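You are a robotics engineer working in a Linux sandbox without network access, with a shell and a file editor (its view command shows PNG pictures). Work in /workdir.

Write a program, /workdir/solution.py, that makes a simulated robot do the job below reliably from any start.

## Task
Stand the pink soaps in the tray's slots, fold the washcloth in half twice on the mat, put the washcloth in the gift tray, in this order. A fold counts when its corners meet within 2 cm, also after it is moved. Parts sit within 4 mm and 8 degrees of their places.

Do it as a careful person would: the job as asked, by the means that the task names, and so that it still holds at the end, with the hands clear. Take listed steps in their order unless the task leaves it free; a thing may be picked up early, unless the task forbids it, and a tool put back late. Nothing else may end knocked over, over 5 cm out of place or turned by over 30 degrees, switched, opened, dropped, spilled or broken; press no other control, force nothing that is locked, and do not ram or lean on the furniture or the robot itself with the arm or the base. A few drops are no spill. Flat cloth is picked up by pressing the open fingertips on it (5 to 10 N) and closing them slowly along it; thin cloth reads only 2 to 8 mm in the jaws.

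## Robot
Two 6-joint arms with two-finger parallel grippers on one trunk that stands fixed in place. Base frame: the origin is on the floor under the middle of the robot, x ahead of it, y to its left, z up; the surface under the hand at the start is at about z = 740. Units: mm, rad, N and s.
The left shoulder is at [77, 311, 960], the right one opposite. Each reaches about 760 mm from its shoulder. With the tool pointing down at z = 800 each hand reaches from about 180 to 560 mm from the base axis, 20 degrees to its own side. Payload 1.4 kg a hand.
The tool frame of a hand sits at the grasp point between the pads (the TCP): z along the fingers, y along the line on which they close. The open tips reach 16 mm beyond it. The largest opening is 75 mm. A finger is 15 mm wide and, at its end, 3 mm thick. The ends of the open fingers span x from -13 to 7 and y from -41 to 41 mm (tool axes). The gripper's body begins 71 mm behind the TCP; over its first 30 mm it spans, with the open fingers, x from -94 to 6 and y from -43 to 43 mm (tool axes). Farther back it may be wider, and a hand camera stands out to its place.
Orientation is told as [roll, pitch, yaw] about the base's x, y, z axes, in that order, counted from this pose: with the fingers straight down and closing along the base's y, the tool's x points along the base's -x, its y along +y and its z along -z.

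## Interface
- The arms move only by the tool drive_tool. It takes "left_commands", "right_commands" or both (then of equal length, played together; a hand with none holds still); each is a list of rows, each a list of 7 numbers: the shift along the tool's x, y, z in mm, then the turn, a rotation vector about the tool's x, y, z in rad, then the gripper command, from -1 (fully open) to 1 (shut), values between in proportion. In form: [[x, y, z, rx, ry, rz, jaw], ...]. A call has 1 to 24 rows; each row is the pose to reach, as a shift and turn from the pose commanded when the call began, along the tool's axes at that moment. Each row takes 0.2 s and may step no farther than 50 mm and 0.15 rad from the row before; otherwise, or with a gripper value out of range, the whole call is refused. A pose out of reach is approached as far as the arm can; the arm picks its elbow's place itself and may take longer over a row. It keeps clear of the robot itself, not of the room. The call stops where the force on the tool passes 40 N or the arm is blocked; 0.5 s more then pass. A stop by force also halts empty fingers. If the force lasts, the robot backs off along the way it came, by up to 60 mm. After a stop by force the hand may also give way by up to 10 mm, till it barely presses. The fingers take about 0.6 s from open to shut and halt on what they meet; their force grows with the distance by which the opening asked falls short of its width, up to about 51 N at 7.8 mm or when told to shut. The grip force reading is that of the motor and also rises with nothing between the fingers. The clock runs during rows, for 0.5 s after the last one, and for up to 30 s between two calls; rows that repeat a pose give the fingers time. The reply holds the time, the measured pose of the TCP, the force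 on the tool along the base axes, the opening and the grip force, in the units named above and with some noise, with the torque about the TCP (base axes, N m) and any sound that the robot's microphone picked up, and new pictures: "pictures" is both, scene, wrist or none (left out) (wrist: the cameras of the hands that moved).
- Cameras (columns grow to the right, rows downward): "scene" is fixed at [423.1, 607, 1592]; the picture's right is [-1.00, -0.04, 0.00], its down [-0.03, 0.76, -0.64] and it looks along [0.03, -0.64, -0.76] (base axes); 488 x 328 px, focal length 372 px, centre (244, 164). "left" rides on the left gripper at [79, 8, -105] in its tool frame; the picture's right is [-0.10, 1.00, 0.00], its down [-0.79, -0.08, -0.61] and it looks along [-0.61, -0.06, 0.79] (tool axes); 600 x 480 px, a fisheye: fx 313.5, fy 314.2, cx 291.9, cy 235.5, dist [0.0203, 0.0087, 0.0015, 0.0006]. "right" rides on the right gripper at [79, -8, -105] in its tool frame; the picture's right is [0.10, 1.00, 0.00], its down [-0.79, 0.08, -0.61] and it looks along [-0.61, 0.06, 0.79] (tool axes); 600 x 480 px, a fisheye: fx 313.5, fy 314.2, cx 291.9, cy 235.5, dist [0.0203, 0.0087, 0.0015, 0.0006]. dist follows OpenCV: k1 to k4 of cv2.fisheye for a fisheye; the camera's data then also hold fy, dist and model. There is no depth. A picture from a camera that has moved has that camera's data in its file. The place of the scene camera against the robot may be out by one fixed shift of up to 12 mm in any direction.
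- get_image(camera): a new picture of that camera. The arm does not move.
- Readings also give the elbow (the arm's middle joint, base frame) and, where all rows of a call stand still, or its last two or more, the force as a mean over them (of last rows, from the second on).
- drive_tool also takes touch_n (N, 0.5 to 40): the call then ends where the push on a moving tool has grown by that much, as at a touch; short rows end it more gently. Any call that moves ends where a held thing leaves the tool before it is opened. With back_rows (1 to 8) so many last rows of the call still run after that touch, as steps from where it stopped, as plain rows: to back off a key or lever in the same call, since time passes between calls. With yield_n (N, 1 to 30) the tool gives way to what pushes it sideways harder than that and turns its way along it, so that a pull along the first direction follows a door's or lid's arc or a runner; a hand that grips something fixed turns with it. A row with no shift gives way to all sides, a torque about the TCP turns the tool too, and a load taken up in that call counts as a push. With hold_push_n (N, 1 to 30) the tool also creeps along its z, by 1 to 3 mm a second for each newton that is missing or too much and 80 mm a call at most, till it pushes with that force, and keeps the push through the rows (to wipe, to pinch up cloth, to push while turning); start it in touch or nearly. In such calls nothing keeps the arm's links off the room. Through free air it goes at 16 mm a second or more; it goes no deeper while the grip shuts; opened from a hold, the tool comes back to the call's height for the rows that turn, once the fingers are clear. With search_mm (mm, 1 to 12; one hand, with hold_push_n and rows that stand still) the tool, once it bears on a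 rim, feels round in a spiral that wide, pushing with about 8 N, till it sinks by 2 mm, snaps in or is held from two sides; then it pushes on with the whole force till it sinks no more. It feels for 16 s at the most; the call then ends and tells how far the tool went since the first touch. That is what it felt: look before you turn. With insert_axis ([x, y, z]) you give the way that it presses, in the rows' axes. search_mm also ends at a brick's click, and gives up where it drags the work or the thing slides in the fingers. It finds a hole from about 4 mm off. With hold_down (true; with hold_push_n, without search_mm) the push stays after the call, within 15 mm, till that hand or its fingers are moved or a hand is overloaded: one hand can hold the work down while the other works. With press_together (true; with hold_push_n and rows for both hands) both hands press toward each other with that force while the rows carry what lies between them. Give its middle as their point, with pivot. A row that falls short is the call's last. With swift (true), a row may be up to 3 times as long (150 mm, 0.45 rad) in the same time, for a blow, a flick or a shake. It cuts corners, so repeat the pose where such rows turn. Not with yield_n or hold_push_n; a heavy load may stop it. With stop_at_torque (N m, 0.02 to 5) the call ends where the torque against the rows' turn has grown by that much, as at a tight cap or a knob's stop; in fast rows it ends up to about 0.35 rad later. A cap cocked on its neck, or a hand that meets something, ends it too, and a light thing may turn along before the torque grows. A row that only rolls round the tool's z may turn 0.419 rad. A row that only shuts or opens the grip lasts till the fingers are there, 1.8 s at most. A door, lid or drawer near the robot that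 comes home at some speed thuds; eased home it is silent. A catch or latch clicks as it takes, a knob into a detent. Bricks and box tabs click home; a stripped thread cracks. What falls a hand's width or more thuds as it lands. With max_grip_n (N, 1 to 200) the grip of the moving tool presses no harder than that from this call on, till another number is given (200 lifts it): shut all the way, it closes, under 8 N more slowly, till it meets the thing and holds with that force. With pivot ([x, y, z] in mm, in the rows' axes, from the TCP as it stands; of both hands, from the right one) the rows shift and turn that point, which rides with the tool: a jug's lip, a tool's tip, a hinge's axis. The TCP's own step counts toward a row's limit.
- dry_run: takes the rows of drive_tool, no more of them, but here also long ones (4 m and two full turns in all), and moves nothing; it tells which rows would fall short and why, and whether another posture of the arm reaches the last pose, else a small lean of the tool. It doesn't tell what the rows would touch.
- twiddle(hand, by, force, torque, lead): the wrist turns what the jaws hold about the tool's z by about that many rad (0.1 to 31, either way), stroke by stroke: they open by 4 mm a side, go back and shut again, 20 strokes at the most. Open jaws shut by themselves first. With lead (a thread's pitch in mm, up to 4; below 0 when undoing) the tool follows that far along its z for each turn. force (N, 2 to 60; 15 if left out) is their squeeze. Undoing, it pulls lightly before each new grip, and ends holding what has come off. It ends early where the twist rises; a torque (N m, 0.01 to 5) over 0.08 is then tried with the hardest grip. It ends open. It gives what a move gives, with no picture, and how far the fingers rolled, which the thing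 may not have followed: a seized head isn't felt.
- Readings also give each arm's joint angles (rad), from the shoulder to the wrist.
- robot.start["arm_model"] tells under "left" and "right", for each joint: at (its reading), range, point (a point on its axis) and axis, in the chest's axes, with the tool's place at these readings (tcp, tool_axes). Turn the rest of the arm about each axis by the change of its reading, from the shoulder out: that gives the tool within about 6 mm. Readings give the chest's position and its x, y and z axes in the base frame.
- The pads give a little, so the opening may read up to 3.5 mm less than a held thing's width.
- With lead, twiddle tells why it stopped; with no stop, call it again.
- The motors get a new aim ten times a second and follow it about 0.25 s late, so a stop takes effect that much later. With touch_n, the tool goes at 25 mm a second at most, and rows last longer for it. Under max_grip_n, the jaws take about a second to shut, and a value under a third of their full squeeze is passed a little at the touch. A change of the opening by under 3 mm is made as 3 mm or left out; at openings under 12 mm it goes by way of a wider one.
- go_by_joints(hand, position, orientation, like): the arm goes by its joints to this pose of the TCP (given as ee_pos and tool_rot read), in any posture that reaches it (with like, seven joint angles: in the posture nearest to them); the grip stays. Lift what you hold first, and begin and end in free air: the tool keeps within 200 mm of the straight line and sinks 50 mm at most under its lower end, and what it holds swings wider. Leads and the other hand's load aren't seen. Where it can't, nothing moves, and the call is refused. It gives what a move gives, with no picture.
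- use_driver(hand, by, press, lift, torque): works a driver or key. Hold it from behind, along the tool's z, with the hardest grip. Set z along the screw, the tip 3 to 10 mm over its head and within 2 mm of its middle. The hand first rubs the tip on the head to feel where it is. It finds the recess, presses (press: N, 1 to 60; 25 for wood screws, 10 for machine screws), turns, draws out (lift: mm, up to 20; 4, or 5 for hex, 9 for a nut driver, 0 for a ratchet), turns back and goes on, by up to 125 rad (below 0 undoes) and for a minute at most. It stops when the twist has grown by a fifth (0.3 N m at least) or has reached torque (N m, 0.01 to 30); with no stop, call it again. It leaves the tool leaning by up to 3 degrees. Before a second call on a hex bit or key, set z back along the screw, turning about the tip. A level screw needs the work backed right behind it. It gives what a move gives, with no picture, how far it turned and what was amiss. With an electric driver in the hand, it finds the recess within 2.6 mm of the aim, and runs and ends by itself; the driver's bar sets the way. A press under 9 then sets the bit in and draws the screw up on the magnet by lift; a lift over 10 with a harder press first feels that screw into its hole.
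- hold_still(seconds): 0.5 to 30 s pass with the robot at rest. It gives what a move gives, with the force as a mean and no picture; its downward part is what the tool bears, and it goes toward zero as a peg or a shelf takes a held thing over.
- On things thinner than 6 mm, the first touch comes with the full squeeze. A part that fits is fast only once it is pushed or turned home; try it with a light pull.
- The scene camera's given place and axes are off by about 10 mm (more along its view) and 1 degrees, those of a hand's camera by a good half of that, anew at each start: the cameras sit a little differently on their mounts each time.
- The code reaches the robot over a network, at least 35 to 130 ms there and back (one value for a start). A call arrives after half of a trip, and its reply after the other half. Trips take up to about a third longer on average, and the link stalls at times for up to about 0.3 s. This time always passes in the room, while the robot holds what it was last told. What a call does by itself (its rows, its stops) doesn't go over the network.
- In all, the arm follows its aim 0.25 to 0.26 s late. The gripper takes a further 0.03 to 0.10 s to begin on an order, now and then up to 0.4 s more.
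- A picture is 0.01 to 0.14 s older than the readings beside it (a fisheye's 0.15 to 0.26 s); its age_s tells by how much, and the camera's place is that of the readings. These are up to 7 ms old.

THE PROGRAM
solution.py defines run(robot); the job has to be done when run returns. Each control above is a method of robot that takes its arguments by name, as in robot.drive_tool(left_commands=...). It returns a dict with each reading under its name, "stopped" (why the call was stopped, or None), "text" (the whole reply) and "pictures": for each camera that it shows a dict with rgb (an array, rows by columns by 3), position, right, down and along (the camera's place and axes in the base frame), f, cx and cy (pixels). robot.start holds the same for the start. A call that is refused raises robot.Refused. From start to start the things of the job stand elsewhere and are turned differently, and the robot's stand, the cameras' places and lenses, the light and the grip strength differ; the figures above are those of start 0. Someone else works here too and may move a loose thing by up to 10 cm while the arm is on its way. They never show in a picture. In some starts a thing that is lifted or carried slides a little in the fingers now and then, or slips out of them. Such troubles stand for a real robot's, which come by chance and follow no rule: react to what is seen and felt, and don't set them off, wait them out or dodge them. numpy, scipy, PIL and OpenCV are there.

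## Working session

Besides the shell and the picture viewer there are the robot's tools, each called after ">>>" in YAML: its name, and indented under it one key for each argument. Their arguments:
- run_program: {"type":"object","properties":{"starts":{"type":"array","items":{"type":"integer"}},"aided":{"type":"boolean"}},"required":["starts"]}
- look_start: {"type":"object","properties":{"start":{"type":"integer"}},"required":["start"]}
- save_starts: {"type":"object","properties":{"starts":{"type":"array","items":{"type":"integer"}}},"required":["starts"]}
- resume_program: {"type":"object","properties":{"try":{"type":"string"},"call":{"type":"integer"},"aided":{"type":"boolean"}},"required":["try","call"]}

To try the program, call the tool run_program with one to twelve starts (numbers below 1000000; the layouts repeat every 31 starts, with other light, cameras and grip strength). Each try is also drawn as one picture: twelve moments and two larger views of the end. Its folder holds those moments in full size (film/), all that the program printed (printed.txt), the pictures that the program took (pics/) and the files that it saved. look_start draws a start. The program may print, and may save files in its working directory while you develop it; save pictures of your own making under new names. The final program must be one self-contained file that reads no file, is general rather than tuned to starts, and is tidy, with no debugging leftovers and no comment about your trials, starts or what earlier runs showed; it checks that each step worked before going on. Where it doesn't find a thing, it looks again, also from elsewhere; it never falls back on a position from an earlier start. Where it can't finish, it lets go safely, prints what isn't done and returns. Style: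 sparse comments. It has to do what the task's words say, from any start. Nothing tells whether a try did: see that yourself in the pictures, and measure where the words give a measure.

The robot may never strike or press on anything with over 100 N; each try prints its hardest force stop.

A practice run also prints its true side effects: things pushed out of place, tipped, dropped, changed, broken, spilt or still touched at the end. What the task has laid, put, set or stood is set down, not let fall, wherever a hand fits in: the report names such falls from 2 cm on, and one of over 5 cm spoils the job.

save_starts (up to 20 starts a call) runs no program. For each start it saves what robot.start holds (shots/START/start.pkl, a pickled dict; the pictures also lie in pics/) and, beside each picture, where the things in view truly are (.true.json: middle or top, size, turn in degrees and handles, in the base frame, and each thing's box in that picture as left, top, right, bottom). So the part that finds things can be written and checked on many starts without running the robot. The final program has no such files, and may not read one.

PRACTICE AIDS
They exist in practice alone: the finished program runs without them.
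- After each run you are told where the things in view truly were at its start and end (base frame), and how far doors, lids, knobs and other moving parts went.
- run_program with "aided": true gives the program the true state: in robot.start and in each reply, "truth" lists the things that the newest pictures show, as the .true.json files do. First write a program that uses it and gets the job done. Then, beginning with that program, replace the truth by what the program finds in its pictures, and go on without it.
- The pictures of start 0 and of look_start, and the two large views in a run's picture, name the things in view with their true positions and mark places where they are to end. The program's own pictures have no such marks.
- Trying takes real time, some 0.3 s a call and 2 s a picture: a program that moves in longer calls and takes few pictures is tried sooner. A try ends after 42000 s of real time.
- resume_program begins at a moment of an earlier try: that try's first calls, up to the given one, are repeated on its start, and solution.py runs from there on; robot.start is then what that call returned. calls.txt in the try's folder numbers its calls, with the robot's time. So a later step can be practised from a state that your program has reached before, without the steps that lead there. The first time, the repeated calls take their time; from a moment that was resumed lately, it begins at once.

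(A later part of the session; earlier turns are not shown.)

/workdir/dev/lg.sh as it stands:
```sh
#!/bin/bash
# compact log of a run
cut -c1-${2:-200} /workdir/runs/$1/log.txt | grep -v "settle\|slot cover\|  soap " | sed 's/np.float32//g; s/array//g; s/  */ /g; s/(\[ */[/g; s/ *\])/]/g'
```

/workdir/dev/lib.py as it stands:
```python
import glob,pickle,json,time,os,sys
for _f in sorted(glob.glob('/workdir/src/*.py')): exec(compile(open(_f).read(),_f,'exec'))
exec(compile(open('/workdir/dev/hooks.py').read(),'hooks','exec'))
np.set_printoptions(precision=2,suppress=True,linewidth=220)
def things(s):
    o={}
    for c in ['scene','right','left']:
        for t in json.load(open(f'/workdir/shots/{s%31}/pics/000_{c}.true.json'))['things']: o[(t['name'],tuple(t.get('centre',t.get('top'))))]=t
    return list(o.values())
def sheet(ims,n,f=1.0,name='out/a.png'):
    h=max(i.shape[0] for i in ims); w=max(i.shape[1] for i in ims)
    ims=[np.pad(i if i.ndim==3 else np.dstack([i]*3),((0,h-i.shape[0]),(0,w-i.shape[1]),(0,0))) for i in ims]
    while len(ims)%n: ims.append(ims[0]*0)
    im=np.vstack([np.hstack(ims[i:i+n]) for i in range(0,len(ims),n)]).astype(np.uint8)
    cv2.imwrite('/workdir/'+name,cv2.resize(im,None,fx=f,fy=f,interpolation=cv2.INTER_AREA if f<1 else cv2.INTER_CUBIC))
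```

```bash
cd /workdir; cat dev/hooks.py; cat dev/l.sh; ls runs | tail -20; cat exp/e27.py exp/e29.py
```

```text
import pickle, os, time
np.set_printoptions(precision=2,suppress=True,linewidth=220)
_T={'t':0.0,'n':0,'k':0}
def note(*a):
    s=' '.join(f'{x:.2f}' if isinstance(x,(float,np.floating)) else str(x) for x in a)
    if '/runs/' in os.getcwd():
        with open('log.txt','a') as f: f.write(f"[{_T['n']} {_T['t']:.0f}s] {s}\n")
    else: print(s)
def keep(name,obj):
    if '/runs/' in os.getcwd():
        _T['k']+=1
        with open(f"k{_T['k']:03d}_{name}.pkl",'wb') as f: pickle.dump(obj,f)
def bgr(view): return np.clip(view.rgb[:,:,::-1]*190/view.level,0,255).astype(np.uint8)
def show_fit(fit,k=2,crop=False):
    out=[]
    for v in dict.fromkeys(m[0] for m in fit.marks):
        im=cv2.resize(bgr(v),None,fx=k,fy=k,interpolation=cv2.INTER_CUBIC)
        for m in fit.marks:
            if m[0] is not v: continue
            for a,b,f in zip(*m[1:]):
                if np.abs(a).max()>2000: continue
                cv2.circle(im,tuple(np.int32((a*k+(k-1)/2)*8)),7,(0,255,0) if f else (255,80,0),-1,cv2.LINE_AA,3)
                if f: cv2.circle(im,tuple(np.int32((b*k+(k-1)/2)*8)),5,(0,0,255),-1,cv2.LINE_AA,3)
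        if crop:
            P=np.vstack([m[1] for m in fit.marks if m[0] is v]); c=np.int32((P.min(0)+P.max(0))/2*k); r=int(crop*k)
            c=np.clip(c,0,im.shape[1::-1]); im=np.pad(im,((r,r),(r,r),(0,0)))[c[1]:c[1]+2*r,c[0]:c[0]+2*r]
        out.append(im)
    return out
def snap(name,im):
    if '/runs/' in os.getcwd():
        _T['k']+=1; cv2.imwrite(f"d{_T['k']:03d}_{name}.jpg",im,[cv2.IMWRITE_JPEG_QUALITY,88])
def calibrated(robot):
    rig=Rig(robot); key='/workdir/ck/cal_%s.pkl'%('_'.join('%.1f'%v for v in rig.scene_pose[0]))
    if os.path.exists(key):
        d=pickle.load(open(key,'rb'))
        for a in rig.arms: a.__dict__.update(d[a.name])
        rig.scene_pose,rig.scene_white,mat=d['scene']; rig.mat=mat
        for a in rig.arms:
            if robot.start[a.name+'_gripper_force']>15: a.jaw=0
        if robot.start['time_s']<1: rig.stay(rig.arms,2,{a:75 for a in rig.arms}); rig.park(*rig.arms)
    else:
        Survey(rig).run(); mat=rig.mat
        d={a.name:{k:getattr(a,k) for k in ('errors','white','hidden','tips','mounts')} for a in rig.arms}; d['scene']=(rig.scene_pose,rig.scene_white,mat)
        pickle.dump(d,open(key,'wb'))
    return rig,mat
def truth(name,key=None):
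    return [t for t in (_T.get('truth') or []) if t['name']==name and (key is None or key in t)]
def shot(rig,tag,cams=('scene','left','right')):
    ims=[]
    for c in cams[::-1]:
        im=rig.picture(c)['rgb'][:,:,::-1]
        if c=='scene': im=cv2.resize(im[40:,90:400],None,fx=480/288,fy=480/288,interpolation=cv2.INTER_CUBIC)[:480]
        else: im=im[:400,60:540]; im=np.pad(im,((0,80),(0,0),(0,0)))
        ims.append(np.clip(im*(200/np.percentile(im,90)),0,255).astype(np.uint8))
    im=np.ascontiguousarray(np.hstack(ims[::-1])); cv2.putText(im,tag,(5,20),0,0.7,(0,0,255),2); snap(tag,im)
    t=truth('washcloth')
    note(tag,*[(a.name[0],np.round(a.pose[0]).astype(int).tolist(),round(a.width,1),np.round(a.force).astype(int).tolist()) for a in rig.arms],*([np.int32(t[0]['own_corners']).tolist(),t[0].get('lies_open'),t[0].get('top_z')] if t else []))
def snap_fit(tag,fit,crop=False,k=2):
    if _T.get('fits'):
        ims=show_fit(fit,k,crop); h=max(i.shape[0] for i in ims); im=np.hstack([np.pad(i,((0,h-i.shape[0]),(0,0),(0,0))) for i in ims])
        cv2.putText(im,'%s %d/%d'%(tag,fit.support,fit.in_sight),(5,20),0,0.6,(0,0,255),2); snap(tag,im); _T.setdefault('ims',[]).append(im)
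def keep_views(tag,views,*more): keep(tag,([v.source for v in views],*more))
def show_pose(p): return np.r_[p[0],np.degrees(heading(p[1][:,0]))]
def diff(a,b): return np.r_[to_local(b,a[0]),np.degrees(rotvec(b[1].T@a[1]))]
_MATS=[[x,y,0] for x in (388,438,488) for y in (-90,-40,10)]+[[423,-338,0],[387,-303,0]]
def true_corners(rig,fresh=True):
    if not _T.get('truth'): return None
    if fresh: rig.picture('scene')
    t=truth('washcloth')
    if not t: return None
    off=at_height(rig.mat[0]-min(_MATS,key=lambda p:norm(p-at_height(rig.mat[0],0))),0)
    return np.array(t[0]['own_corners'])+off
def cloth_truth(rig):
    C=true_corners(rig)
    if C is None: return ''
    fr=_T.get('frame')
    if fr is not None:
        D=C[:,:2]-fr[:2]; u=direction(fr[2]); C=np.c_[D@u,fr[3]*(D@(u[::-1]*[-1,1])),C[:,2]]
    return 'C '+' '.join('(%.0f,%.0f,%.0f)'%(c[0],c[1],c[2]-MAT_Z) for c in C)+' span %.0f'%max(norm((a-b)[:2]) for a in C for b in C)
def outline_picture(o,views):
    pts=o.grid.points(o.z); ims=[]
    for v in views:
        im=np.ascontiguousarray(v.look_up(bgr(v),pts))
        cv2.polylines(im,[np.int32((o.contour-o.grid.origin)/o.grid.step)[:,::-1]],True,(255,0,0),1)
        for p,h,d in o.corners():
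            a=np.int32((p[:2]-o.grid.origin)/o.grid.step)[::-1]; cv2.circle(im,tuple(map(int,a)),4,(0,0,255),1)
        im=np.ascontiguousarray(im[::-1,::-1])
        for p,h,d in o.corners():
            a=np.array(o.grid.shape)[::-1]-np.int32((p[:2]-o.grid.origin)/o.grid.step)[::-1]; cv2.putText(im,'%.1f'%d,(int(a[0])+5,int(a[1])),0,0.5,(0,0,255),1)
        ims.append(im[66:-66,66:-66])
    return np.hstack(ims)
def snap_outline(o,views): snap('outline',outline_picture(o,views))
def resumed(robot):
    rig,mat=calibrated(robot); soaps=Soaps(rig); key='/workdir/ck/tray_%s.pkl'%('_'.join('%.1f'%v for v in rig.scene_pose[0]))
    if os.path.exists(key): soaps.tray,soaps.filled,soaps.heaps=pickle.load(open(key,'rb'))
    else:
        import json,re
        S=int(re.search(r'start(\d+)',os.getcwd()).group(1))%31
        t=[x for c in ('scene','right','left') for x in json.load(open(f'/workdir/shots/{S}/pics/000_{c}.true.json'))['things'] if x['name']=='gift tray' and 'centre' in x][0]
        turn=[v for k,v in t.items() if 'turn' in k or 'yaw' in k][0]
        soaps.tray=(np.array(t.get('centre',t.get('top')),float),rot_z(np.radians(turn))); soaps.filled=[0,1,2,3]
        soaps.take_stock(); pickle.dump((soaps.tray,soaps.filled,[h.__dict__|{'grid':h.grid.__dict__} for h in soaps.heaps]),open(key,'wb'))
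    for i,h in enumerate(soaps.heaps):
        if isinstance(h,dict):
            g=Grid.__new__(Grid); g.__dict__.update(h['grid']); soaps.heaps[i]=Heap(g,h['mask'],h['top'])
    return rig,Washcloth(rig,soaps)
def collect(w,frame,corner,z,tag):
    rig=w.rig; place=placed(frame,[[*corner,0,0]],z)[0,:3]; arm=w.nearer_arm(place); views=[]; got=[]
    for u,v in ((0,0),(0.29,0.29),(0,1.0),(0.71,0.71),(1.2,0)):
        d=placed(frame,[[u*np.sign(corner[0]),v*np.sign(corner[1]),1,0]],0)[0,:3]-at_height(frame,0)
        views.append(rig.look_from(arm,place,unit(d))); e=views[-1].pose[0]
        got.append(np.r_[(in_frame(frame,e[:2])-corner)*np.sign(corner)/(e[2]-z),norm(e-place)/100].round(1).tolist())
    keep_views('rim_'+tag,views,frame,corner,z,true_corners(rig)); note('collected',tag,got)
def local_corners(rig,frame): return in_frame(frame,true_corners(rig)[:,:2])
def true_near(rig,frame,corner):
    C=true_corners(rig,False)
    if C is None: return ''
    L=np.c_[in_frame(frame,C[:,:2]),C[:,2]-MAT_Z]; L=L[norm(L[:,:2]-corner)<70]
    return 'true '+' '.join('(%.0f,%.0f,%.0f)'%tuple(c) for c in L[np.argsort(L[:,2])])
def cloth_only(robot):
    rig,mat=calibrated(robot); soaps=Soaps(rig); soaps.take_stock(); loose=soaps.loose
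    soaps.heaps+=[Box(s,SOAP_HALF) for s in loose]
    return rig,Washcloth(rig,soaps)
#!/bin/bash
# key lines of the cloth stage
/workdir/dev/lg.sh $1 ${2:-200} | sed -n '/SOAPS DONE/,$p' > /tmp/l.txt; [ -s /tmp/l.txt ] || /workdir/dev/lg.sh $1 ${2:-200} > /tmp/l.txt
grep -v "flat?\|] look\| plan\|pressed\|folded?\|widths\|] tray\|heaps\|left the tool" /tmp/l.txt | sed 's/^\[\([0-9]*\) [0-9]*s\]/\1/'
038_start0
039_start1
039_start2
039_start3
039_start5
040_start0
041_start0
042_start0
043_start0
044_start0
045_start0
046_start0
047_start0
048_start0
049_start0
050_start0
051_start1
051_start29
051_start3
051_start5
def run(robot):
    rig,w=resumed(robot)
    _T['no redo']=True
    try:
        w.run(); note('CLOTH DONE',cloth_truth(rig))
    except Trouble as t: note('TROUBLE',t)
def run(robot):
    _T['no redo']=True
    try:
        rig,w=cloth_only(robot)
        w.run(); note('CLOTH DONE',cloth_truth(rig))
    except Trouble as t: note('TROUBLE',t)
```

```bash
cd /workdir; for s in 5 29; do echo == $s; grep -n -E "SPREAD|DRAG|FLAT|^.{0,20}led|flat\?|FOLD|  plan|shut" runs/051_start$s/log.txt | cut -c1-260 | head -40; done
```

```text
== 5
113:[200 356s]   plan [463.89  53.38   0.     1.     1.  ] cost 2.81 0.90 [('left', [[9.0, 0.0], [-15.0, 20.0]]), ('right', [[78.0, 30.0], [45.0, 30.0]])]
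114:[200 356s]   plan [463.89  53.38   0.     1.     1.  ] cost 0.44 0.37 [('left', [[-21.0, 10.0], [-45.0, 30.0]]), ('right', [[33.0, 20.0], [45.0, 30.0]])]
115:[200 356s] SPREAD [array([395.3 , 156.38]), array([472.45, -25.85])]
118:[208 374s] shut (5.0, array([-3.81,  3.59])) (7.0, array([ 1.51, -1.54])) C (477,54,3) (489,-37,3) (290,39,0) (399,160,9) span 217
119:[212 384s] led (4.8, array([-0.38, -0.76,  5.3 ])) (6.2, array([ 0.35, -2.07,  4.2 ])) C (431,8,5) (591,-68,2) (382,27,6) (582,174,25) span 248
121:[222 400s]   flat? [626.68  58.73   0.39   1.  ] [ 8.85 29.77 30.  ] [447.2  134.48]
122:[222 400s]   flat? [601.94  31.99  -0.37   1.  ] [ 2.21 18.46 30.  ] [423.66 -46.54]
123:[222 400s]   flat? 29.77 8.17 0.46
124:[222 400s]   plan [463.89  53.38   0.     1.    -1.  ] cost 2.28 1.76 [('left', [[-55.0, 30.0], [75.0, 0.0]]), ('right', [[93.0, 10.0], [45.0, 30.0]])]
125:[222 400s] SPREAD [array([579.53, 164.64]), array([413.34,  28.49])]
128:[230 417s] shut (2.8, array([-3.56, -0.45])) (4.2, array([-6.42, -2.07])) C (-33,-44,4) (133,-127,3) (-58,-24,13) (112,118,30) span 245
129:[234 430s] led (2.5, array([-0.93, -3.32, -0.48])) (2.5, array([-1.74,  2.03,  3.75])) C (-112,135,7) (-142,-138,5) (111,-121,26) (114,126,37) span 368
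131:[245 448s]   flat? [493.01  43.47  -0.05   1.  ] [0.91 5.42 9.25] [361.75 187.41]
132:[245 448s]   flat? [458.97  47.27   0.02   1.  ] [0.69 1.54 2.89] [323.53 -92.75]
133:[245 448s]   flat? 5.42 -1.30 0.96
134:[245 448s]   plan [463.89  53.38   0.     1.    -1.  ] cost 0.27 0.24 [('left', [[-121.0, 0.0], [-45.0, 20.0]]), ('right', [[133.0, 10.0], [45.0, 30.0]])]
135:[245 448s] SPREAD [array([383.66, 170.57]), array([347.32, -65.6 ])]
140:[257 473s] shut (3.0, array([ 5.74, -1.39])) (5.0, array([-0.97, -0.94])) C (-81,105,17) (-122,-116,14) (133,-139,3) (141,133,2) span 363
141:[261 483s] led (2.5, array([-0.53, -2.89,  2.99])) (3.0, array([-1.48,  1.49,  3.39])) C (120,113,34) (114,-119,27) (-119,-126,3) (-84,145,6) span 338
143:[272 504s]   flat? [500.3   51.72  -0.05   1.  ] [1.23 2.76 3.84] [368.96 195.59]
144:[272 504s]   flat? [485.19  58.63  -0.05   1.  ] [0.66 4.44 5.48] [340.38 -71.68]
145:[272 504s]   flat? 4.44 -5.73 0.92
146:[273 504s] FLAT C (115,141,3) (123,-127,7) (-133,-144,3) (-128,129,6) span 378
147:[280 515s]   plan [416.03  23.15   0.27   1.   500.68  54.3   -0.13   1.     1.  ] cost 2.27 0.63 [('left', [[-97.0, 20.0], [-75.0, 20.0]]), ('right', [[83.0, 20.0], [105.0, 20.0]])]
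148:[281 515s] FOLD 1 1.00 C (104,143,3) (117,-125,7) (-138,-146,3) (-139,127,6) span 378
158:[300 550s] shut (4.0, array([0.34, 0.44])) (6.5, array([-0.34,  0.08])) C (94,146,3) (103,-129,5) (-139,-147,3) (-139,127,6) span 374
159:[304 559s] led (4.0, array([-3.7 ,  0.26,  1.41])) (5.5, array([-2.63,  0.72,  3.78])) C (-171,80,3) (-76,-180,3) (-105,-209,3) (-181,55,3) span 296
165:[329 600s]   plan <<run_path>.Task object at 0x7f4deb507dd0> cost 0.00 0.00 [('left', [[-145.0, 0.0], [-145.0, 0.0]])]
171:[355 648s]   plan <<run_path>.Task object at 0x7f4deb507dd0> cost 0.00 0.00 [('left', [[-154.0, 0.0], [-154.0, 0.0]])]
== 29
135:[228 408s]   plan [463.58  30.77  -0.     1.     1.  ] cost 0.56 0.37 [('left', [[-12.0, 10.0], [-45.0, 30.0]]), ('right', [[52.0, 20.0], [45.0, 30.0]])]
136:[228 408s] SPREAD [array([370.62, 107.03]), array([471.62, -51.84])]
139:[236 425s] shut (4.9, array([-1.78,  4.89])) (6.0, array([3.94, 1.19])) C (416,2,3) (491,-35,17) (272,-36,-7) (375,114,9) span 219
140:[240 435s] led (4.8, array([-1.19, -0.75,  4.96])) (5.8, array([-0.23,  1.49,  3.83])) C (418,-8,3) (593,-77,27) (379,4,17) (581,153,24) span 251
142:[251 456s]   flat? [604.74  26.32   0.28   1.  ] [ 6.49 24.19 30.  ] [433.98 120.1 ]
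143:[251 456s]   flat? [604.5   17.85  -0.34   1.  ] [ 2.02 27.48 30.  ] [428.58 -65.82]
144:[251 456s]   flat? 27.48 -4.85 0.43
145:[251 456s]   plan [463.58  30.77  -0.     1.    -1.  ] cost 2.55 1.91 [('left', [[-69.0, 30.0], [15.0, 40.0]]), ('right', [[94.0, 0.0], [45.0, 20.0]])]
146:[251 456s] SPREAD [array([563.13, 134.6 ]), array([409.23,   4.19])]
149:[260 478s] shut (2.7, array([2.06, 1.38])) (2.4, array([-3.82, -1.63])) C (-45,-39,2) (140,-124,19) (-59,-27,13) (102,114,37) span 241
150:[264 490s] led (2.6, array([  0.15, -13.22,   6.17])) (2.4, array([-2.03,  6.93,  5.4 ])) C (-40,130,3) (-111,-122,4) (109,-117,27) (100,106,47) span 311
152:[275 511s]   flat? [520.32  37.58  -0.09   1.  ] [ 1.3   3.91 30.  ] [395.96 187.53]
153:[275 511s]   flat? [499.07  39.26  -0.07   1.  ] [0.38 0.91 2.16] [351.7  -88.14]
154:[275 511s]   flat? 3.91 0.89 0.88
155:[276 511s] FLAT C (-106,107,3) (-136,-153,4) (107,-123,3) (97,136,3) span 371
156:[284 525s]   plan [463.58  30.77  -0.     1.    -1.  ] cost 0.84 0.81 [('left', [[-117.0, 10.0], [-15.0, 30.0]]), ('right', [[130.0, 0.0], [45.0, 20.0]])]
157:[284 525s] SPREAD [array([419.72, 159.63]), array([377.12, -67.41])]
160:[293 550s] shut (7.5, array([ 2.41, -1.89])) (5.1, array([-3.17, -1.01])) C (-105,107,2) (-117,-130,7) (107,-124,3) (97,136,3) span 341
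161:[297 561s] led (6.8, array([ -3.91, -13.15,   0.19])) (4.8, array([2.11, 7.99, 7.6 ])) C (48,111,11) (84,-110,24) (-124,-136,3) (-125,138,5) span 324
163:[308 581s]   flat? [525.81  41.52  -0.14   1.  ] [ 1.07  3.8  28.76] [408.75 197.24]
164:[308 581s]   flat? [515.56  44.97  -0.09   1.  ] [0.86 2.92 8.5 ] [366.26 -80.17]
165:[308 581s]   flat? 3.80 -2.15 0.97
166:[309 581s] FLAT C (122,147,1) (135,-125,6) (-138,-142,3) (-137,133,5) span 389
167:[317 596s]   plan [463.58  30.77  -0.     1.     1.  ] cost 0.84 0.81 [('left', [[-115.0, 10.0], [-15.0, 30.0]]), ('right', [[125.0, 0.0], [45.0, 20.0]])]
168:[317 596s] SPREAD [array([428.58, 170.29]), array([392.8, -56.5])]
171:[325 618s] shut (4.6, array([ 2.58, -3.46])) (2.7, array([-0.84,  2.25])) C (122,147,1) (135,-125,6) (-116,-117,18) (-108,123,6) span 356
172:[329 630s] led (4.4, array([ 0.36, -6.6 ,  1.84])) (2.6, array([-0.04,  5.66,  2.38])) C (-215,97,5) (-172,-177,3) (68,-123,29) (25,112,12) span 359
174:[340 650s]   flat? [459.98  35.1   -0.02   1.  ] [0.41 1.01 1.12] [324.57 175.15]
175:[340 650s]   flat? [462.79  32.65   0.01   1.  ] [ 0.5   1.38 24.85] [ 326.38 -106.42]
176:[340 650s]   flat? 1.38 2.43 1.02
177:[341 650s] FLAT C (-136,139,5) (-137,-139,3) (138,-137,3) (131,129,22) span 389
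178:[349 664s]   plan [415.56  20.88   0.26   1.   464.52  33.88   0.01   1.     1.  ] cost 0.82 0.16 [('left', [[-89.0, 10.0], [-75.0, 10.0]]), ('right', [[91.0, 20.0], [105.0, 20.0]])]
179:[350 664s] FOLD 1 1.00 C (-136,139,5) (-139,-139,3) (136,-138,3) (130,128,22) span 389
190:[370 706s] shut (5.8, array([1.91, 0.37])) (6.5, array([-0.62,  0.48])) C (-123,139,6) (-126,-138,3) (120,-140,3) (117,128,21) span 370
191:[374 714s] led (3.6, array([-1.  ,  0.18,  1.27])) (3.4, array([-5.96, -2.4 ,  2.13])) C (-147,108,10) (-91,-163,8) (-83,-163,3) (-136,104,3) span 278
197:[400 762s]   plan <<run_path>.Task object at 0x7f813b35ca50> cost 0.00 0.00 [('right', [[5.0, 0.0], [5.0, 0.0]])]
203:[424 801s]   plan <<run_path>.Task object at 0x7f813b35c050> cost 0.00 0.00 [('right', [[-9.0, 0.0], [-9.0, 0.0]])]
209:[447 834s]   plan <<run_path>.Task object at 0x7f813b35c3d0> cost 0.00 0.00 [('right', [[10.0, 0.0], [10.0, 0.0]])]
215:[471 870s]   plan <<run_path>.Task object at 0x7f813b307dd0> cost 0.00 0.00 [('left', [[-105.0, 0.0], [-105.0, 0.0]])]
221:[495 908s]   plan <<run_path>.Task object at 0x7f813b35ca50> cost 0.00 0.00 [('right', [[-1.0, 0.0], [-1.0, 0.0]])]
```

```bash
cd /workdir; sed -n '177,226p' runs/051_start29/log.txt | grep -v "settle\| plan" | cut -c1-250; grep -h "HALF" runs/0{47,48,49,50,51}*/log.txt | cut -c1-200
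```

```text
[341 650s] FLAT C (-136,139,5) (-137,-139,3) (138,-137,3) (131,129,22) span 389
[350 664s] FOLD 1 1.00 C (-136,139,5) (-139,-139,3) (136,-138,3) (130,128,22) span 389
[356 677s] pressed [-2.2 -0.   2.1  7.5] [0.1 1.8 2.8 7.9]
[362 687s] pressed [ 0.5 -0.6  1.8  8.4] [-0.8 -3.   2.6  8.2]
[368 698s] pressed [ 2.2 -0.3  2.1  8.1] [-0.5  0.9  2.7  7.7]
[370 706s] shut (5.8, array([1.91, 0.37])) (6.5, array([-0.62,  0.48])) C (-123,139,6) (-126,-138,3) (120,-140,3) (117,128,21) span 370
[374 714s] led (3.6, array([-1.  ,  0.18,  1.27])) (3.4, array([-5.96, -2.4 ,  2.13])) C (-147,108,10) (-91,-163,8) (-83,-163,3) (-136,104,3) span 278
[385 737s] look [408.89  20.63] 39314 True [0.73 0.88 1.04 1.84 2.16] C (-65,141,10) (-77,-136,8) (-70,-138,3) (-55,135,3) span 279
[385 737s]   folded? [410.8   21.14   0.23   1.  ] [-0.25  1.02  4.86  2.93] [[-3.0, 4.0], [-1.0, 2.0], [1.0, 7.0], [-13.0, 5.0]]
[386 737s] HALF [411.01  20.21   0.23   1.  ] C (-65,139,10) (-68,-139,8) (-60,-141,3) (-55,132,3) span 279
[393 749s]   seen [-66.6 138. ] [-61.1 137.5] [-67.4 138. ] [-66.9 138.5] true (-55,132,3) (-65,139,10)
[400 762s]   seen [ -70.3 -137.2] [ -63.1 -138.8] [ -71.4 -137.8] [ -70.9 -138.2] true (-60,-141,3) (-68,-139,8)
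[404 770s] pressed [-0.9  2.2  6.5  2.2]
[409 775s] stroked [-20. -92.] [ 13. -17.] short [2.05 1.25] z 6.19 [-6.1 -0.5  1.9] C (-67,134,11) (-64,-144,9) (-60,-141,3) (-55,132,3) span 278
[417 789s]   seen [-67.7 134.4] [-61.4 132.2] [-68.6 134.2] [-68.9 134.5] true (-55,132,3) (-67,134,11)
[424 801s]   seen [ -63.6 -143.2] [ -60.6 -143. ] [ -64.4 -144. ] [ -63.9 -144.2] true (-60,-141,3) (-64,-144,9)
[428 808s] pressed [-0.6 -1.2  5.9  3.5]
[432 812s] stroked [-20. -92.] [  7. -17.] short [1.07 0.59] z 6.21 [-4.9 -0.9  2. ] C (-73,122,9) (-61,-154,8) (-60,-141,3) (-55,132,3) span 286
[440 823s]   seen [-72.2 122.9] [-68.4 119.8] [-73.1 122.8] [-55.9 134.8] true (-55,132,3) (-73,122,9)
[447 834s]   seen [ -62.  -153.1] [ -60.9 -141. ] [ -62.9 -153.5] [ -62.6 -153.8] true (-60,-141,3) (-61,-154,7)
[451 842s] pressed [-0.2 -0.1  6.6  2.8]
[456 847s] stroked [-20. -92.] [ 6. -6.] short [0.97 1.22] z 6.54 [-9.2 -1.8  2.9] C (-75,118,9) (-62,-155,7) (-60,-141,3) (-55,132,3) span 287
[464 859s]   seen [-73.7 117.2] [-71.6 115.2] [-74.6 117. ] [-55.4 133.2] true (-55,132,3) (-75,118,9)
[471 870s]   seen [ -61.8 -153.2] [ -61.6 -139.8] [ -62.1 -154.5] [ -61.9 -154. ] true (-60,-141,3) (-62,-155,7)
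[476 883s] pressed [-1.7  0.6  6.7  3.3]
[481 888s] stroked [-20.  92.] [ 8. -4.] short [ 0.97 -1.64] z 6.99 [-6.   1.8  4.7] C (-71,117,12) (-62,-155,7) (-60,-141,3) (-55,133,3) span 288
[488 897s]   seen [-73.1 119.9] [-66.4 117. ] [-73.9 118.5] [-57.9 134.5] true (-55,133,3) (-72,119,10)
[495 908s]   seen [ -61.1 -152.3] [ -60.9 -140.5] [ -61.9 -153.5] [ -61.6 -153.8] true (-60,-141,3) (-62,-155,7)
[499 916s] pressed [-1.2 -0.3  5.8  3.4]
[503 919s] stroked [-20. -92.] [ 4. -7.] short [0.47 0.99] z 6.19 [-5.7 -0.5  2.2] C (-75,115,10) (-62,-155,7) (-60,-141,3) (-55,133,3) span 288
[511 930s]   seen [-74.9 115.8] [-70.1 113.5] [-74.9 115.2] [-56.6 134.5] true (-55,133,3) (-75,115,9)
[518 943s]   seen [ -61.9 -154.7] [ -61.1 -141. ] [ -62.6 -155.2] [ -62.4 -155.5] true (-60,-141,3) (-61,-155,7)
[58 520s] HALF C (-59,142,10) (-69,133,2) (-59,-144,3) (-73,-133,15) span 286
[445 1053s] HALF C (-69,144,1) (-69,-132,3) (-55,-139,13) (-61,135,7) span 283
[106 458s] HALF [432.09  42.52  -0.02   1.  ] C (-58,138,8) (-57,-137,11) (-73,-137,3) (-73,140,2) span 277
[657 1340s] HALF [357.    18.54   5.98   1.  ] C (-84,138,5) (-82,-139,3) (-44,-142,5) (-51,131,5) span 283
[772 1513s] HALF [359.98  -5.24   6.02   1.  ] C (-97,123,6) (-66,-151,3) (-56,-121,3) (-55,154,8) span 305
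[812 1584s] HALF [355.44  -1.46   6.11   1.  ] C (-86,116,6) (-56,-158,3) (-51,-127,3) (-39,149,8) span 308
[972 1872s] HALF [358.17  24.19   5.97   1.  ] C (-54,-145,3) (-66,-143,6) (-70,133,4) (-55,128,3) span 279
[1277 2440s] HALF [355.5   16.78   5.98   1.  ] C (-70,138,17) (-46,119,2) (-48,-143,3) (-67,-137,12) span 282
[386 737s] HALF [411.01  20.21   0.23   1.  ] C (-65,139,10) (-68,-139,8) (-60,-141,3) (-55,132,3) span 279
[642 1170s] HALF [405.9   15.24   0.25   1.  ] C (-58,141,4) (-66,139,7) (-61,-140,7) (-55,-135,3) span 281
[1080 2014s] HALF [408.61  21.51   0.24   1.  ] C (-51,-135,3) (-33,-125,3) (-34,140,3) (-84,140,1) span 276
[312 561s] HALF [432.5   44.28  -0.     1.  ] C (-78,133,1) (-59,-144,8) (-51,-130,3) (-36,145,1) span 290
[315 577s] HALF [407.48  19.62   0.26   1.  ] C (-29,148,3) (-39,-128,3) (-78,-144,3) (-47,129,3) span 296
```

```bash
cd /workdir; cat dev/t26.py dev/off.py; cat dev/t41.py dev/t43.py; cat dev/mont.py
```

```text
exec(open('/workdir/dev/off.py').read())
V='-v' in sys.argv
if not V: note=lambda *a:None
for S in map(int,[a for a in sys.argv[1:] if a!='-v']):
    rig,w,cloth,T=setup(S); t=time.time()
    C=np.array(cloth['own_corners'])[:,:2]; mid=np.array(cloth.get('centre',cloth.get('top')))[:2]
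    corners=[(C[i],heading(mid-C[i]),0) for i in (3,2)]; O=type('O',(),{'centre':mid})
    def loc(f): return np.r_[to_local(rig.mat,at_height(f,0))[:2],np.degrees(wrap(f[2]-heading(rig.mat[1][:,0]))),f[3]].round().astype(int).tolist()
    fr,co=w.flat_places(); out=[S,'best',loc(fr[0]),round(co[0],1)]
    p=w.plan_spreading(corners,O,fr,co)
    if not p:
        p=w.plan_dragging(corners[0],O,fr[0,:2],200); out+=['DRAG',p and loc(p[1])]; flat=fr[0]
    else: flat=p[1][:4]; out+=['spread',loc(flat),round(p[0],1)]
    p=w.plan_first_fold(flat,270); out+=['f1',p and (loc(p[1]),int(p[1][8]),round(float(p[0]),1))]
    if p:
        half=moved(p[1][:4],hand=p[1][8]); p=w.plan_second_fold(half); out+=['f2',p and (p[1].name[0],round(float(p[0]),1)),'snag',round(float(END_GRIP.snag(rig.mat,second_fold(rig.left,half).start)),1),round(float(STACK_GRIP.snag(rig.mat,into_tray(rig.left,moved(half,across=-CLOTH_HALF/2),half,0).start)),1),'off',int(np.abs(to_local(rig.mat,placed(half,rim(HALF,300,0)[0])[:,:3])[:,:2]).max()-170)]
        p=w.plan_into_tray(moved(half,across=-CLOTH_HALF/2)); out+=['tray',p and round(p[0],1)]
    print(*out,'%.0fs'%(time.time()-t))
exec(open('/workdir/dev/lib.py').read())
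class Rb:
    def __init__(s,S): s.start=pickle.load(open(f'/workdir/shots/{S}/start.pkl','rb'))
    def get_image(s,camera): return {'stopped':None,'text':'','pictures':s.start['pictures']}
def setup(S):
    rig=Rig(Rb(S)); T=things(S)
    mat=[t for t in T if t['name']=='mat'][0]; tray=[t for t in T if t['name']=='gift tray' and 'centre' in t][0]
    c=np.array(mat['top'],float); yaw=heading(c)+wrap(np.radians(mat['yaw'])-heading(c),np.pi/2)
    rig.mat=(at_height(c,MAT_Z),rot_z(yaw))
    soaps=Soaps(rig); soaps.tray=(at_height(tray['centre'],TABLE_Z),rot_z(np.radians(tray['yaw']))); soaps.filled=[0,1,2,3]
    bar=[t for t in T if 'banded' in t['name']]
    soaps.heaps=[None]+[Box((np.array(b['centre'],float),rot_z(np.radians(b['yaw']))),np.array(b['size'])/2) for b in bar[:1]]
    for a in rig.arms: a.q=a.goal=rig.rest_joints(a)
    cloth=[t for t in T if t['name']=='washcloth'][0]
    return rig,Washcloth(rig,soaps),cloth,T
# cloth views cropped about the cloth
exec(open('/workdir/dev/lib.py').read())
ims=[]
for f in sum([sorted(glob.glob('/workdir/runs/'+a)) for a in sys.argv[1:]],[]):
    d=pickle.load(open(f,'rb'))
    for s in d[0]:
        v=View(*s); y=cv2.morphologyEx(np.uint8(v.yellow()>0.5),cv2.MORPH_OPEN,disc(3)); r,c=np.nonzero(y)
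        im=np.pad(bgr(v),((200,200),(200,200),(0,0))); r0,c0=(r.min()+r.max())//2+200,(c.min()+c.max())//2+200
        im=im[r0-130:r0+130,c0-140:c0+140].copy(); cv2.putText(im,f.split('/')[-2][4:]+f.split('/')[-1][:4],(2,12),0,0.45,(0,0,255),1); ims.append(im)
sheet(ims,6,1.0)
# rectified corner views with true corners (red) ; args: globs
exec(open('/workdir/dev/t37.py').read().split("if __name__")[0])
ims=[]
F=sum([sorted(glob.glob('/workdir/runs/'+a)) for a in sys.argv[2:]],[])
for f in eval('F[%s]'%sys.argv[1]):
    views,own,sg,z,L=load(f); P=patch(own,sg,z,-55,28,0.4); v=views[0]
    im=np.ascontiguousarray(v.look_up(bgr(v),P)); e=np.r_[in_frame(own,v.pose[0][:2])*sg,v.pose[0][2]-MAT_Z]
    y=v.look_up(v.yellow(),P)>0.5; im[y^ndimage.binary_erosion(y)]=(255,128,0)
    for c in L:
        p=e+(c-e)*(z-MAT_Z-e[2])/(c[2]-e[2]); cv2.circle(im,(int((p[1]+55)/.4),int((p[0]+55)/.4)),2,(0,0,255),-1)
    cv2.putText(im,f.split('/')[-2][:3]+f.split('/')[-1][:4]+' %.1f %.1f'%tuple(e[:2]/e[2]),(2,12),0,0.4,(0,0,0),1)
    ims.append(im)
sheet(ims,min(8,len(ims)))
import sys,glob,cv2,numpy as np
# mont.py rundir-glob pattern ncols scale
fs=sorted(glob.glob(f'/workdir/runs/{sys.argv[1]}/{sys.argv[2]}')); n=int(sys.argv[3]); f=float(sys.argv[4])
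if len(sys.argv)>5: fs=eval('fs['+sys.argv[5]+']')
ims=[cv2.imread(x) for x in fs]
h=max(i.shape[0] for i in ims); w=max(i.shape[1] for i in ims)
ims=[np.pad(i,((0,h-i.shape[0]),(0,w-i.shape[1]),(0,0))) for i in ims]
while len(ims)%n: ims.append(ims[0]*0)
im=np.vstack([np.hstack(ims[i:i+n]) for i in range(0,len(ims),n)])
cv2.imwrite('/workdir/out/a.png',cv2.resize(im,None,fx=f,fy=f,interpolation=cv2.INTER_AREA)); print(len(fs),im.shape)
```

```bash
cd /workdir; cp -r src old/src_0110; grep -n "would meet\|body" runs/051_start1/log.txt | cut -c1-420 | head -12; grep -n -B8 "robot's body" runs/051_start1/log.txt | cut -c1-200 | head -40; sed -n 1,80p src/a_geometry.py
```

```text
339:[560 1144s]   ! ["right hand out of reach, approached as far as the arm can: row 7 (row 7: the arm would meet the robot's body; short by 4.0 mm and 0.0 rad)"]
341:[561 1145s]   ! ["right hand out of reach, approached as far as the arm can: row 1 (row 1: the arm would meet the robot's body; short by 4.0 mm and 0.0 rad)"]
342:[562 1145s]   ! ["right hand out of reach, approached as far as the arm can: row 1 (row 1: the arm would meet the robot's body; short by 12.0 mm and 0.035 rad)"]
352:[581 1192s]   ! ["right hand out of reach, approached as far as the arm can: row 7 (row 7: the arm would meet the robot's body; short by 3.0 mm and 0.0 rad)"]
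354:[582 1192s]   ! ["right hand out of reach, approached as far as the arm can: row 1 (row 1: the arm would meet the robot's body; short by 3.0 mm and 0.0 rad)"]
355:[583 1193s]   ! ["right hand out of reach, approached as far as the arm can: row 1 (row 1: the arm would meet the robot's body; short by 10.0 mm and 0.035 rad)"]
367:[605 1243s]   ! ["right hand out of reach, approached as far as the arm can: row 2 (row 2: the arm would meet the robot's body; short by 7.0 mm and 0.017 rad)"]
571:[1211 2328s]   ! ["right hand out of reach, approached as far as the arm can: row 2 (row 2: the arm would meet the robot's body; short by 8.0 mm and 0.017 rad)"]
680:[1521 2876s]   ! ['left hand out of reach, approached as far as the arm can: row 7 (row 7: the arm would meet the other arm; short by 5.0 mm and 0.0 rad)']
682:[1523 2878s]   ! ['left hand out of reach, approached as far as the arm can: row 1 (row 1: the arm would meet the other arm; short by 9.0 mm and 0.017 rad)']
331-[546 1098s]   slot cover 2 0.88
332-[546 1098s]   slot cover 3 0.90
333-[546 1098s] tray [ 579.36 -215.84  733.51  108.29] 227 527 [0, 1, 2, 3]
334-[547 1101s] SOAPS DONE
335-[555 1110s] look [328.21  45.03] 27490 True [0.74 1.08 1.64 1.87 2.12] C (346,31,3) (421,-53,3) (213,36,3) (338,168,4) span 236
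336-[555 1110s]   plan [380.4   96.49  -0.     1.     1.  ] cost 3.85 1.71 [('left', [[-32.0, 0.0], [105.0, -20.0]]), ('right', [[132.0, 30.0], [75.0, 30.0]])]
337-[555 1110s]   plan [360.39  76.5    3.14  -1.    -1.  ] cost 5.35 4.64 [('left', [[-75.0, 20.0], [-75.0, 40.0]]), ('right', [[132.0, 30.0], [75.0, 50.0]])]
338-[555 1110s] SPREAD [array([332.05, 133.68]), array([247.27,  24.67])]
339:[560 1144s]   ! ["right hand out of reach, approached as far as the arm can: row 7 (row 7: the arm would meet the robot's body; short by 4.0 mm and 0.0 rad)"]
340-[560 1144s]    settle [ 0.69 -1.8  -1.64 -0.11 -0.24 -0.27] [-0.78 -1.46  3.32  0.26  0.22  0.04]
341:[561 1145s]   ! ["right hand out of reach, approached as far as the arm can: row 1 (row 1: the arm would meet the robot's body; short by 4.0 mm and 0.0 rad)"]
342:[562 1145s]   ! ["right hand out of reach, approached as far as the arm can: row 1 (row 1: the arm would meet the robot's body; short by 12.0 mm and 0.035 rad)"]
--
344-[564 1148s] shut (0.0, array([-8.  , -5.95])) (0.0, array([12.85,  9.14])) C (346,31,3) (421,-53,3) (213,36,3) (315,129,6) span 226
345-[566 1151s] SURPRISE the fingers missed the washcloth
346-[576 1171s] look [324.21  39.29] 24850 True [0.83 0.99 1.89 2.23 3.21] C (346,31,3) (421,-53,3) (213,36,3) (329,151,10) span 226
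347-[576 1171s]   plan [380.4   96.49  -0.     1.     1.  ] cost 4.86 1.71 [('left', [[-34.0, 0.0], [105.0, -20.0]]), ('right', [[135.0, 30.0], [75.0, 30.0]])]
348-[576 1171s]   plan [360.4   96.5    3.14  -1.    -1.  ] cost 6.10 3.88 [('left', [[-115.0, 20.0], [-75.0, 30.0]]), ('right', [[-45.0, -20.0], [75.0, 40.0]])]
349-[576 1171s]   plan [380.38  56.49   0.26   1.     1.  ] cost 1.13 0.29 [('left', [[-34.0, 0.0], [-30.0, 20.0]]), ('right', [[37.0, 10.0], [60.0, 30.0]])]
350-[576 1171s]   plan [360.39  76.5    3.14  -1.     1.  ] cost 3.39 4.11 [('left', [[-75.0, 0.0], [-75.0, 30.0]]), ('right', [[67.0, 40.0], [75.0, 40.0]])]
351-[576 1171s] SPREAD [array([321.66, 116.93]), array([247.14,  25.84])]
352:[581 1192s]   ! ["right hand out of reach, approached as far as the arm can: row 7 (row 7: the arm would meet the robot's body; short by 3.0 mm and 0.0 rad)"]
353-[581 1192s]    settle [ 1.3  -2.51 12.03 -0.61 -0.3   0.04] [-1.26 -0.65  3.95 -0.    0.32 -0.13]
354:[582 1192s]   ! ["right hand out of reach, approached as far as the arm can: row 1 (row 1: the arm would meet the robot's body; short by 3.0 mm and 0.0 rad)"]
355:[583 1193s]   ! ["right hand out of reach, approached as far as the arm can: row 1 (row 1: the arm would meet the robot's body; short by 10.0 mm and 0.035 rad)"]
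--
359-[597 1219s] look [322.01  37.84] 27151 True [0.96 0.96 2.3  2.31 2.9 ] C (346,31,3) (421,-53,3) (213,36,3) (329,152,10) span 226
360-[597 1219s]   plan [380.4   96.49  -0.     1.     1.  ] cost 4.52 1.82 [('left', [[-32.0, 0.0], [105.0, -20.0]]), ('right', [[133.0, 40.0], [75.0, 30.0]])]
361-[597 1219s]   plan [380.38  56.49   0.26   1.     1.  ] cost 0.83 0.43 [('left', [[-32.0, 10.0], [-60.0, 30.0]]), ('right', [[62.0, 10.0], [60.0, 30.0]])]
362-[597 1219s]   plan [380.38  56.49   0.26   1.     1.  ] cost 3.74 5.46 [('left', [[-77.0, -20.0], [-90.0, 30.0]]), ('right', [[92.0, 40.0], [-0.0, 40.0]])]
363-[597 1219s]   plan [360.4   96.5    3.14  -1.    -1.  ] cost 5.75 3.88 [('left', [[-110.0, 20.0], [-75.0, 30.0]]), ('right', [[-47.0, -20.0], [75.0, 40.0]])]
364-[597 1219s] SPREAD [array([316.96, 120.04]), array([240.68,  21.93])]
365-[602 1239s]    settle [ 0.68  0.95 -1.08  0.17 -0.13  0.44] [ 0.21  6.6  13.35  1.54 -0.07 -0.02]
366-[603 1241s]    settle [ 0.56  1.05 -0.94  0.2  -0.08  0.44] [-0.24 -0.44  0.1   0.02  0.05  0.36]
367:[605 1243s]   ! ["right hand out of reach, approached as far as the arm can: row 2 (row 2: the arm would meet the robot's body; short by 7.0 mm and 0.017 rad)"]
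--
563-[1193 2294s] led (2.9, array([ -2.95, -11.24,   4.49])) (2.6, array([ 2.38, 12.89, 10.42])) C (14,94,21) (-172,132,1) (-218,-139,3) (26,-129,36) span 329
564-[1204 2315s] look [392.34  99.65] 70493 True [0.67 0.86 1.14 1.28 3.97] C (160,136,1) (-92,152,1) (-138,-119,3) (136,-126,3) span 392
565-[1204 2315s]   flat? [399.1   88.4   -0.17   1.  ] [0.48 1.57 2.68] [287.13 247.82]
566-[1204 2315s]   flat? [380.87 108.9   -0.01   1.  ] [0.73 1.85 2.88] [242.43 -28.15]
"""Stand the soaps in the tray, spread the washcloth, fold it twice and lay it in the tray.

Lengths are in mm and angles in rad; a pose is a pair (position, rotation matrix) in the base frame.
"""
import copy
import functools
import itertools

import cv2
import numpy as np
from scipy import ndimage

TABLE_Z = 740.0
MAT_Z = 742.0
MAT_HALF = 170.0
# The bench in the mat's frame: its front edge, and the walls behind it and on its right.
BENCH_FRONT, BENCH_BACK, BENCH_RIGHT = -190.0, 510.0, -470.0
TRAY_HALF = np.array([130.0, 104.0])
TRAY_HEIGHT = 30.0
TRAY_FLOOR = 5.0
SLOT_X = 94.0
SLOT_YS = (-75.0, -25.0, 25.0, 75.0)
SLOT_HALF = np.array([28.0, 13.0])
BED_X = -34.0
BED_HALF = np.array([90.0, 98.0])
SOAP_HALF = np.array([27.0, 12.0, 27.0])
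SOAP_ROUNDING = 2.0
FINGER_REACH = 16.0
FULL_OPENING = 75.0

UP = np.array([0.0, 0.0, 1.0])
TOOL_DOWN = np.diag([-1.0, 1.0, -1.0])


class Trouble(Exception):
    """A step could not be done."""


class Surprise(Trouble):
    """Things are not as they were thought to be."""


# ---------------------------------------------------------------- geometry

def rot(vector):
    return cv2.Rodrigues(np.asarray(vector, float))[0]


def rotvec(R):
    return cv2.Rodrigues(np.ascontiguousarray(R, float))[0].ravel()


def rot_about(axis, angle):
    R = np.zeros(np.shape(angle) + (3, 3))
    i, j = (axis + 1) % 3, (axis + 2) % 3
    R[..., axis, axis] = 1
    R[..., i, i] = R[..., j, j] = np.cos(angle)
    R[..., i, j], R[..., j, i] = -np.sin(angle), np.sin(angle)
    return R


def rot_x(angle):
    return rot_about(0, angle)


def rot_y(angle):
    return rot_about(1, angle)


def rot_z(angle):
    return rot_about(2, angle)


def turned(R, v):
    return (R @ np.asarray(v, float)[..., None])[..., 0]


def norm(v):
    return np.linalg.norm(v, axis=-1)
```

View /workdir/shots/1/pics/000_scene.png

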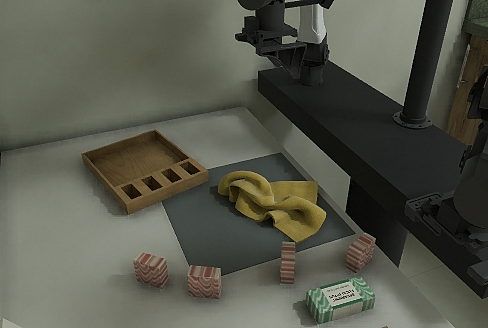

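```bash
cd /workdir; sed -n 80,205p src/a_geometry.py; sed -n '568,572p;676,684p' runs/051_start1/log.txt | cut -c1-250; grep -n "^ *5[56][0-9]\b" runs/051_start1/calls.txt | head -12 | cut -c1-200
```

```text
def unit(v):
    v = np.asarray(v, float)
    return v / np.maximum(norm(v), 1e-9)[..., None]


def wrap(a, period=2 * np.pi):
    return (a + period / 2) % period - period / 2


def heading(v):
    return np.arctan2(v[..., 1], v[..., 0])


def at_height(p, z):
    return np.array([p[0], p[1], z], float)


def hand_turn(yaw, lean=0.0):
    """Fingers down, turned by yaw, their tips swung by lean away from the camera's side."""
    return rot_z(yaw) @ rot_y(-lean) @ TOOL_DOWN


def compose(a, b):
    return a[0] + turned(a[1], b[0]), a[1] @ b[1]


def inverse(a):
    back = np.swapaxes(a[1], -1, -2)
    return -turned(back, a[0]), back


def shifted(pose, by):
    return pose[0] + by, pose[1]


def blend(a, b, t):
    return a[0] + t * (b[0] - a[0]), rot(t * rotvec(b[1] @ a[1].T)) @ a[1]


def to_world(pose, points):
    return np.asarray(points, float) @ pose[1].T + pose[0]


def to_local(pose, points):
    return (np.asarray(points, float) - pose[0]) @ pose[1]


def carried(poses, points):
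    """The points at each of many poses."""
    return points @ np.swapaxes(poses[1], -1, -2) + poses[0][..., None, :]


class Box:
    def __init__(self, pose, half):
        self.pose, self.half = pose, np.asarray(half, float)

    def gap(self, points):
        beyond = np.abs(to_local(self.pose, points)) - self.half
        return norm(np.maximum(beyond, 0)) + np.minimum(beyond.max(-1), 0)

    def corners(self):
        return to_world(self.pose, np.array(list(itertools.product((-1, 1), repeat=3))) * self.half)


def twist(axis, through, about):
    return np.r_[np.cross(axis, about - through), axis]


def frame_twists(pose, about):
    """How a point and its axes move with shifts and turns along the axes of pose."""
    return [np.r_[a, 0, 0, 0] for a in pose[1].T] + [twist(a, pose[0], about) for a in pose[1].T]


# ---------------------------------------------------------------- arm kinematics

SIDE = {"left": 1, "right": -1}
JOINT_LOW = np.array([-2.583, -1.535, 0.40, -1.535, 0.035, -2.059])
JOINT_HIGH = np.array([3.019, 2.059, 3.054, 1.535, 3.106, 2.059])
UPPER_ARM, FOREARM, WRIST_LINK = 264.0, np.array([245.0, 0.0, 60.0]), 74.0
WRIST_TO_TCP = np.array([44.0, 0.0, 166.3])
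FLANGE = np.array([[0.0, 0.0, 1.0], [0.0, 1.0, 0.0], [-1.0, 0.0, 0.0]])


def arm_base(side):
    return np.array([60.0, 300.0 * side, 960.0])


def chain(side, q):
    """The tool's pose, a point on each joint's axis, and the axes; for one set of joint angles or many."""
    q = np.moveaxis(q, -1, 0)
    R = rot_z(-side * q[0])
    axes = [-side * R[..., 2]] + [R[..., 1]] * 3
    points = [arm_base(side) + reach * R[..., 0] for reach in (0, 20)]
    for angle, link in zip((q[1], q[2] - np.pi / 2, q[3]), (UPPER_ARM * UP, FOREARM, [WRIST_LINK, 0, 0])):
        R = R @ rot_y(angle)
        points.append(points[-1] + R @ link)
    axes.append(side * R[..., 2])
    R = R @ rot_z(side * (q[4] - np.pi / 2))
    axes.append(-side * R[..., 0])
    R = R @ rot_x(-side * q[5]) @ FLANGE
    return (points[-1] + R @ WRIST_TO_TCP, R), np.stack(points + points[-1:], -2), np.stack(axes, -2)


def solve_joints(side, pose):
    """Elbow-up joint angles for one pose or many, regardless of their limits; NaN beyond the arm's length."""
    wrist = pose[0] - pose[1] @ WRIST_TO_TCP - arm_base(side)
    azimuth = heading(wrist)
    M = rot_z(-azimuth) @ pose[1] @ FLANGE.T
    pitch = np.arctan2(-M[..., 2, 0], M[..., 0, 0])
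    r = norm(wrist[..., :2]) - 20 - WRIST_LINK * np.cos(pitch)
    z = wrist[..., 2] + WRIST_LINK * np.sin(pitch)
    fore = norm(FOREARM)
    cosine = (r * r + z * z - UPPER_ARM ** 2 - fore ** 2) / (2 * UPPER_ARM * fore)
    bend = np.arccos(np.where(np.abs(cosine) <= 1, cosine, np.nan))
    q2 = np.arctan2(r, z) - np.arctan2(fore * np.sin(bend), UPPER_ARM + fore * np.cos(bend))
    q3 = bend + np.arctan2(FOREARM[2], FOREARM[0])
    return np.stack([-side * azimuth, q2, q3, pitch - q2 - q3 + np.pi / 2,
                     np.pi / 2 + side * np.arcsin(np.clip(M[..., 1, 0], -1, 1)),
                     -side * np.arctan2(-M[..., 1, 2], M[..., 1, 1])], -1)


def joint_margin(q):
    return np.nan_to_num(np.minimum(q - JOINT_LOW, JOINT_HIGH - q).min(-1), nan=-1.0)

[1204 2315s]   plan [380.4   96.49  -0.     1.     1.  ] cost 0.94 0.92 [('left', [[-116.0, 10.0], [-15.0, 30.0]]), ('right', [[132.0, 20.0], [45.0, 30.0]])]
[1204 2315s] SPREAD [array([306.88, 220.43]), array([267.3 ,  -2.21])]
[1209 2326s]    settle [-0.24  0.92 -1.23  0.03  0.13 -0.08] [-0.79 -0.38 -0.32 -0.16  0.37  0.12]
[1211 2328s]   ! ["right hand out of reach, approached as far as the arm can: row 2 (row 2: the arm would meet the robot's body; short by 8.0 mm and 0.017 rad)"]
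[1211 2328s] pressed [-11.3   3.6  -0.2   3.7] [-2.   0.5  7.6  6.1]
[1514 2867s]    settle [ 0.22  0.14 -0.34  0.31  0.2  -0.03] [-1.58  0.43 -2.02  0.1   0.24  0.01]
[1516 2869s] pressed [-5.2  3.3  2.2  7. ] [-2.3  2.6  4.5  9.5]
[1518 2872s]    settle [-0.59  0.29 -1.65  0.41  0.31  0.18] [-1.28  0.12 -1.66 -0.05  0.45  0.29]
[1520 2874s] pressed [-0.3  1.6  2.2  7.3] [-0.6 -0.4  4.4  9. ]
[1521 2876s]   ! ['left hand out of reach, approached as far as the arm can: row 7 (row 7: the arm would meet the other arm; short by 5.0 mm and 0.0 rad)']
[1522 2876s] shut (14.3, array([-5.7 ,  3.05])) (14.6, array([-2.42, -2.4 ])) C (-74,42,4) (112,154,1) (10,-101,2) (26,-147,15) span 313
[1523 2878s]   ! ['left hand out of reach, approached as far as the arm can: row 1 (row 1: the arm would meet the other arm; short by 9.0 mm and 0.017 rad)']
[1523 2878s] JAMMED 3.10 2.60
[1527 2889s] led (2.9, array([-8.96,  7.29, -7.99])) (2.3, array([-19.98,  14.75,   0.31])) C (105,131,5) (-143,152,2) (-75,-114,3) (74,-105,15) span 336
550:550 1103.9 s get_image
551:551 1107.5 s drive_tool
552:552 1107.6 s get_image
553:553 1109.8 s drive_tool
554:554 1110.0 s get_image
555:555 1110.2 s get_image
556:556 1137.4 s drive_tool
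557:557 1141.5 s drive_tool
558:558 1141.6 s get_image
559:559 1141.7 s get_image
560:560 1143.8 s drive_tool
561:561 1144.6 s drive_tool
```

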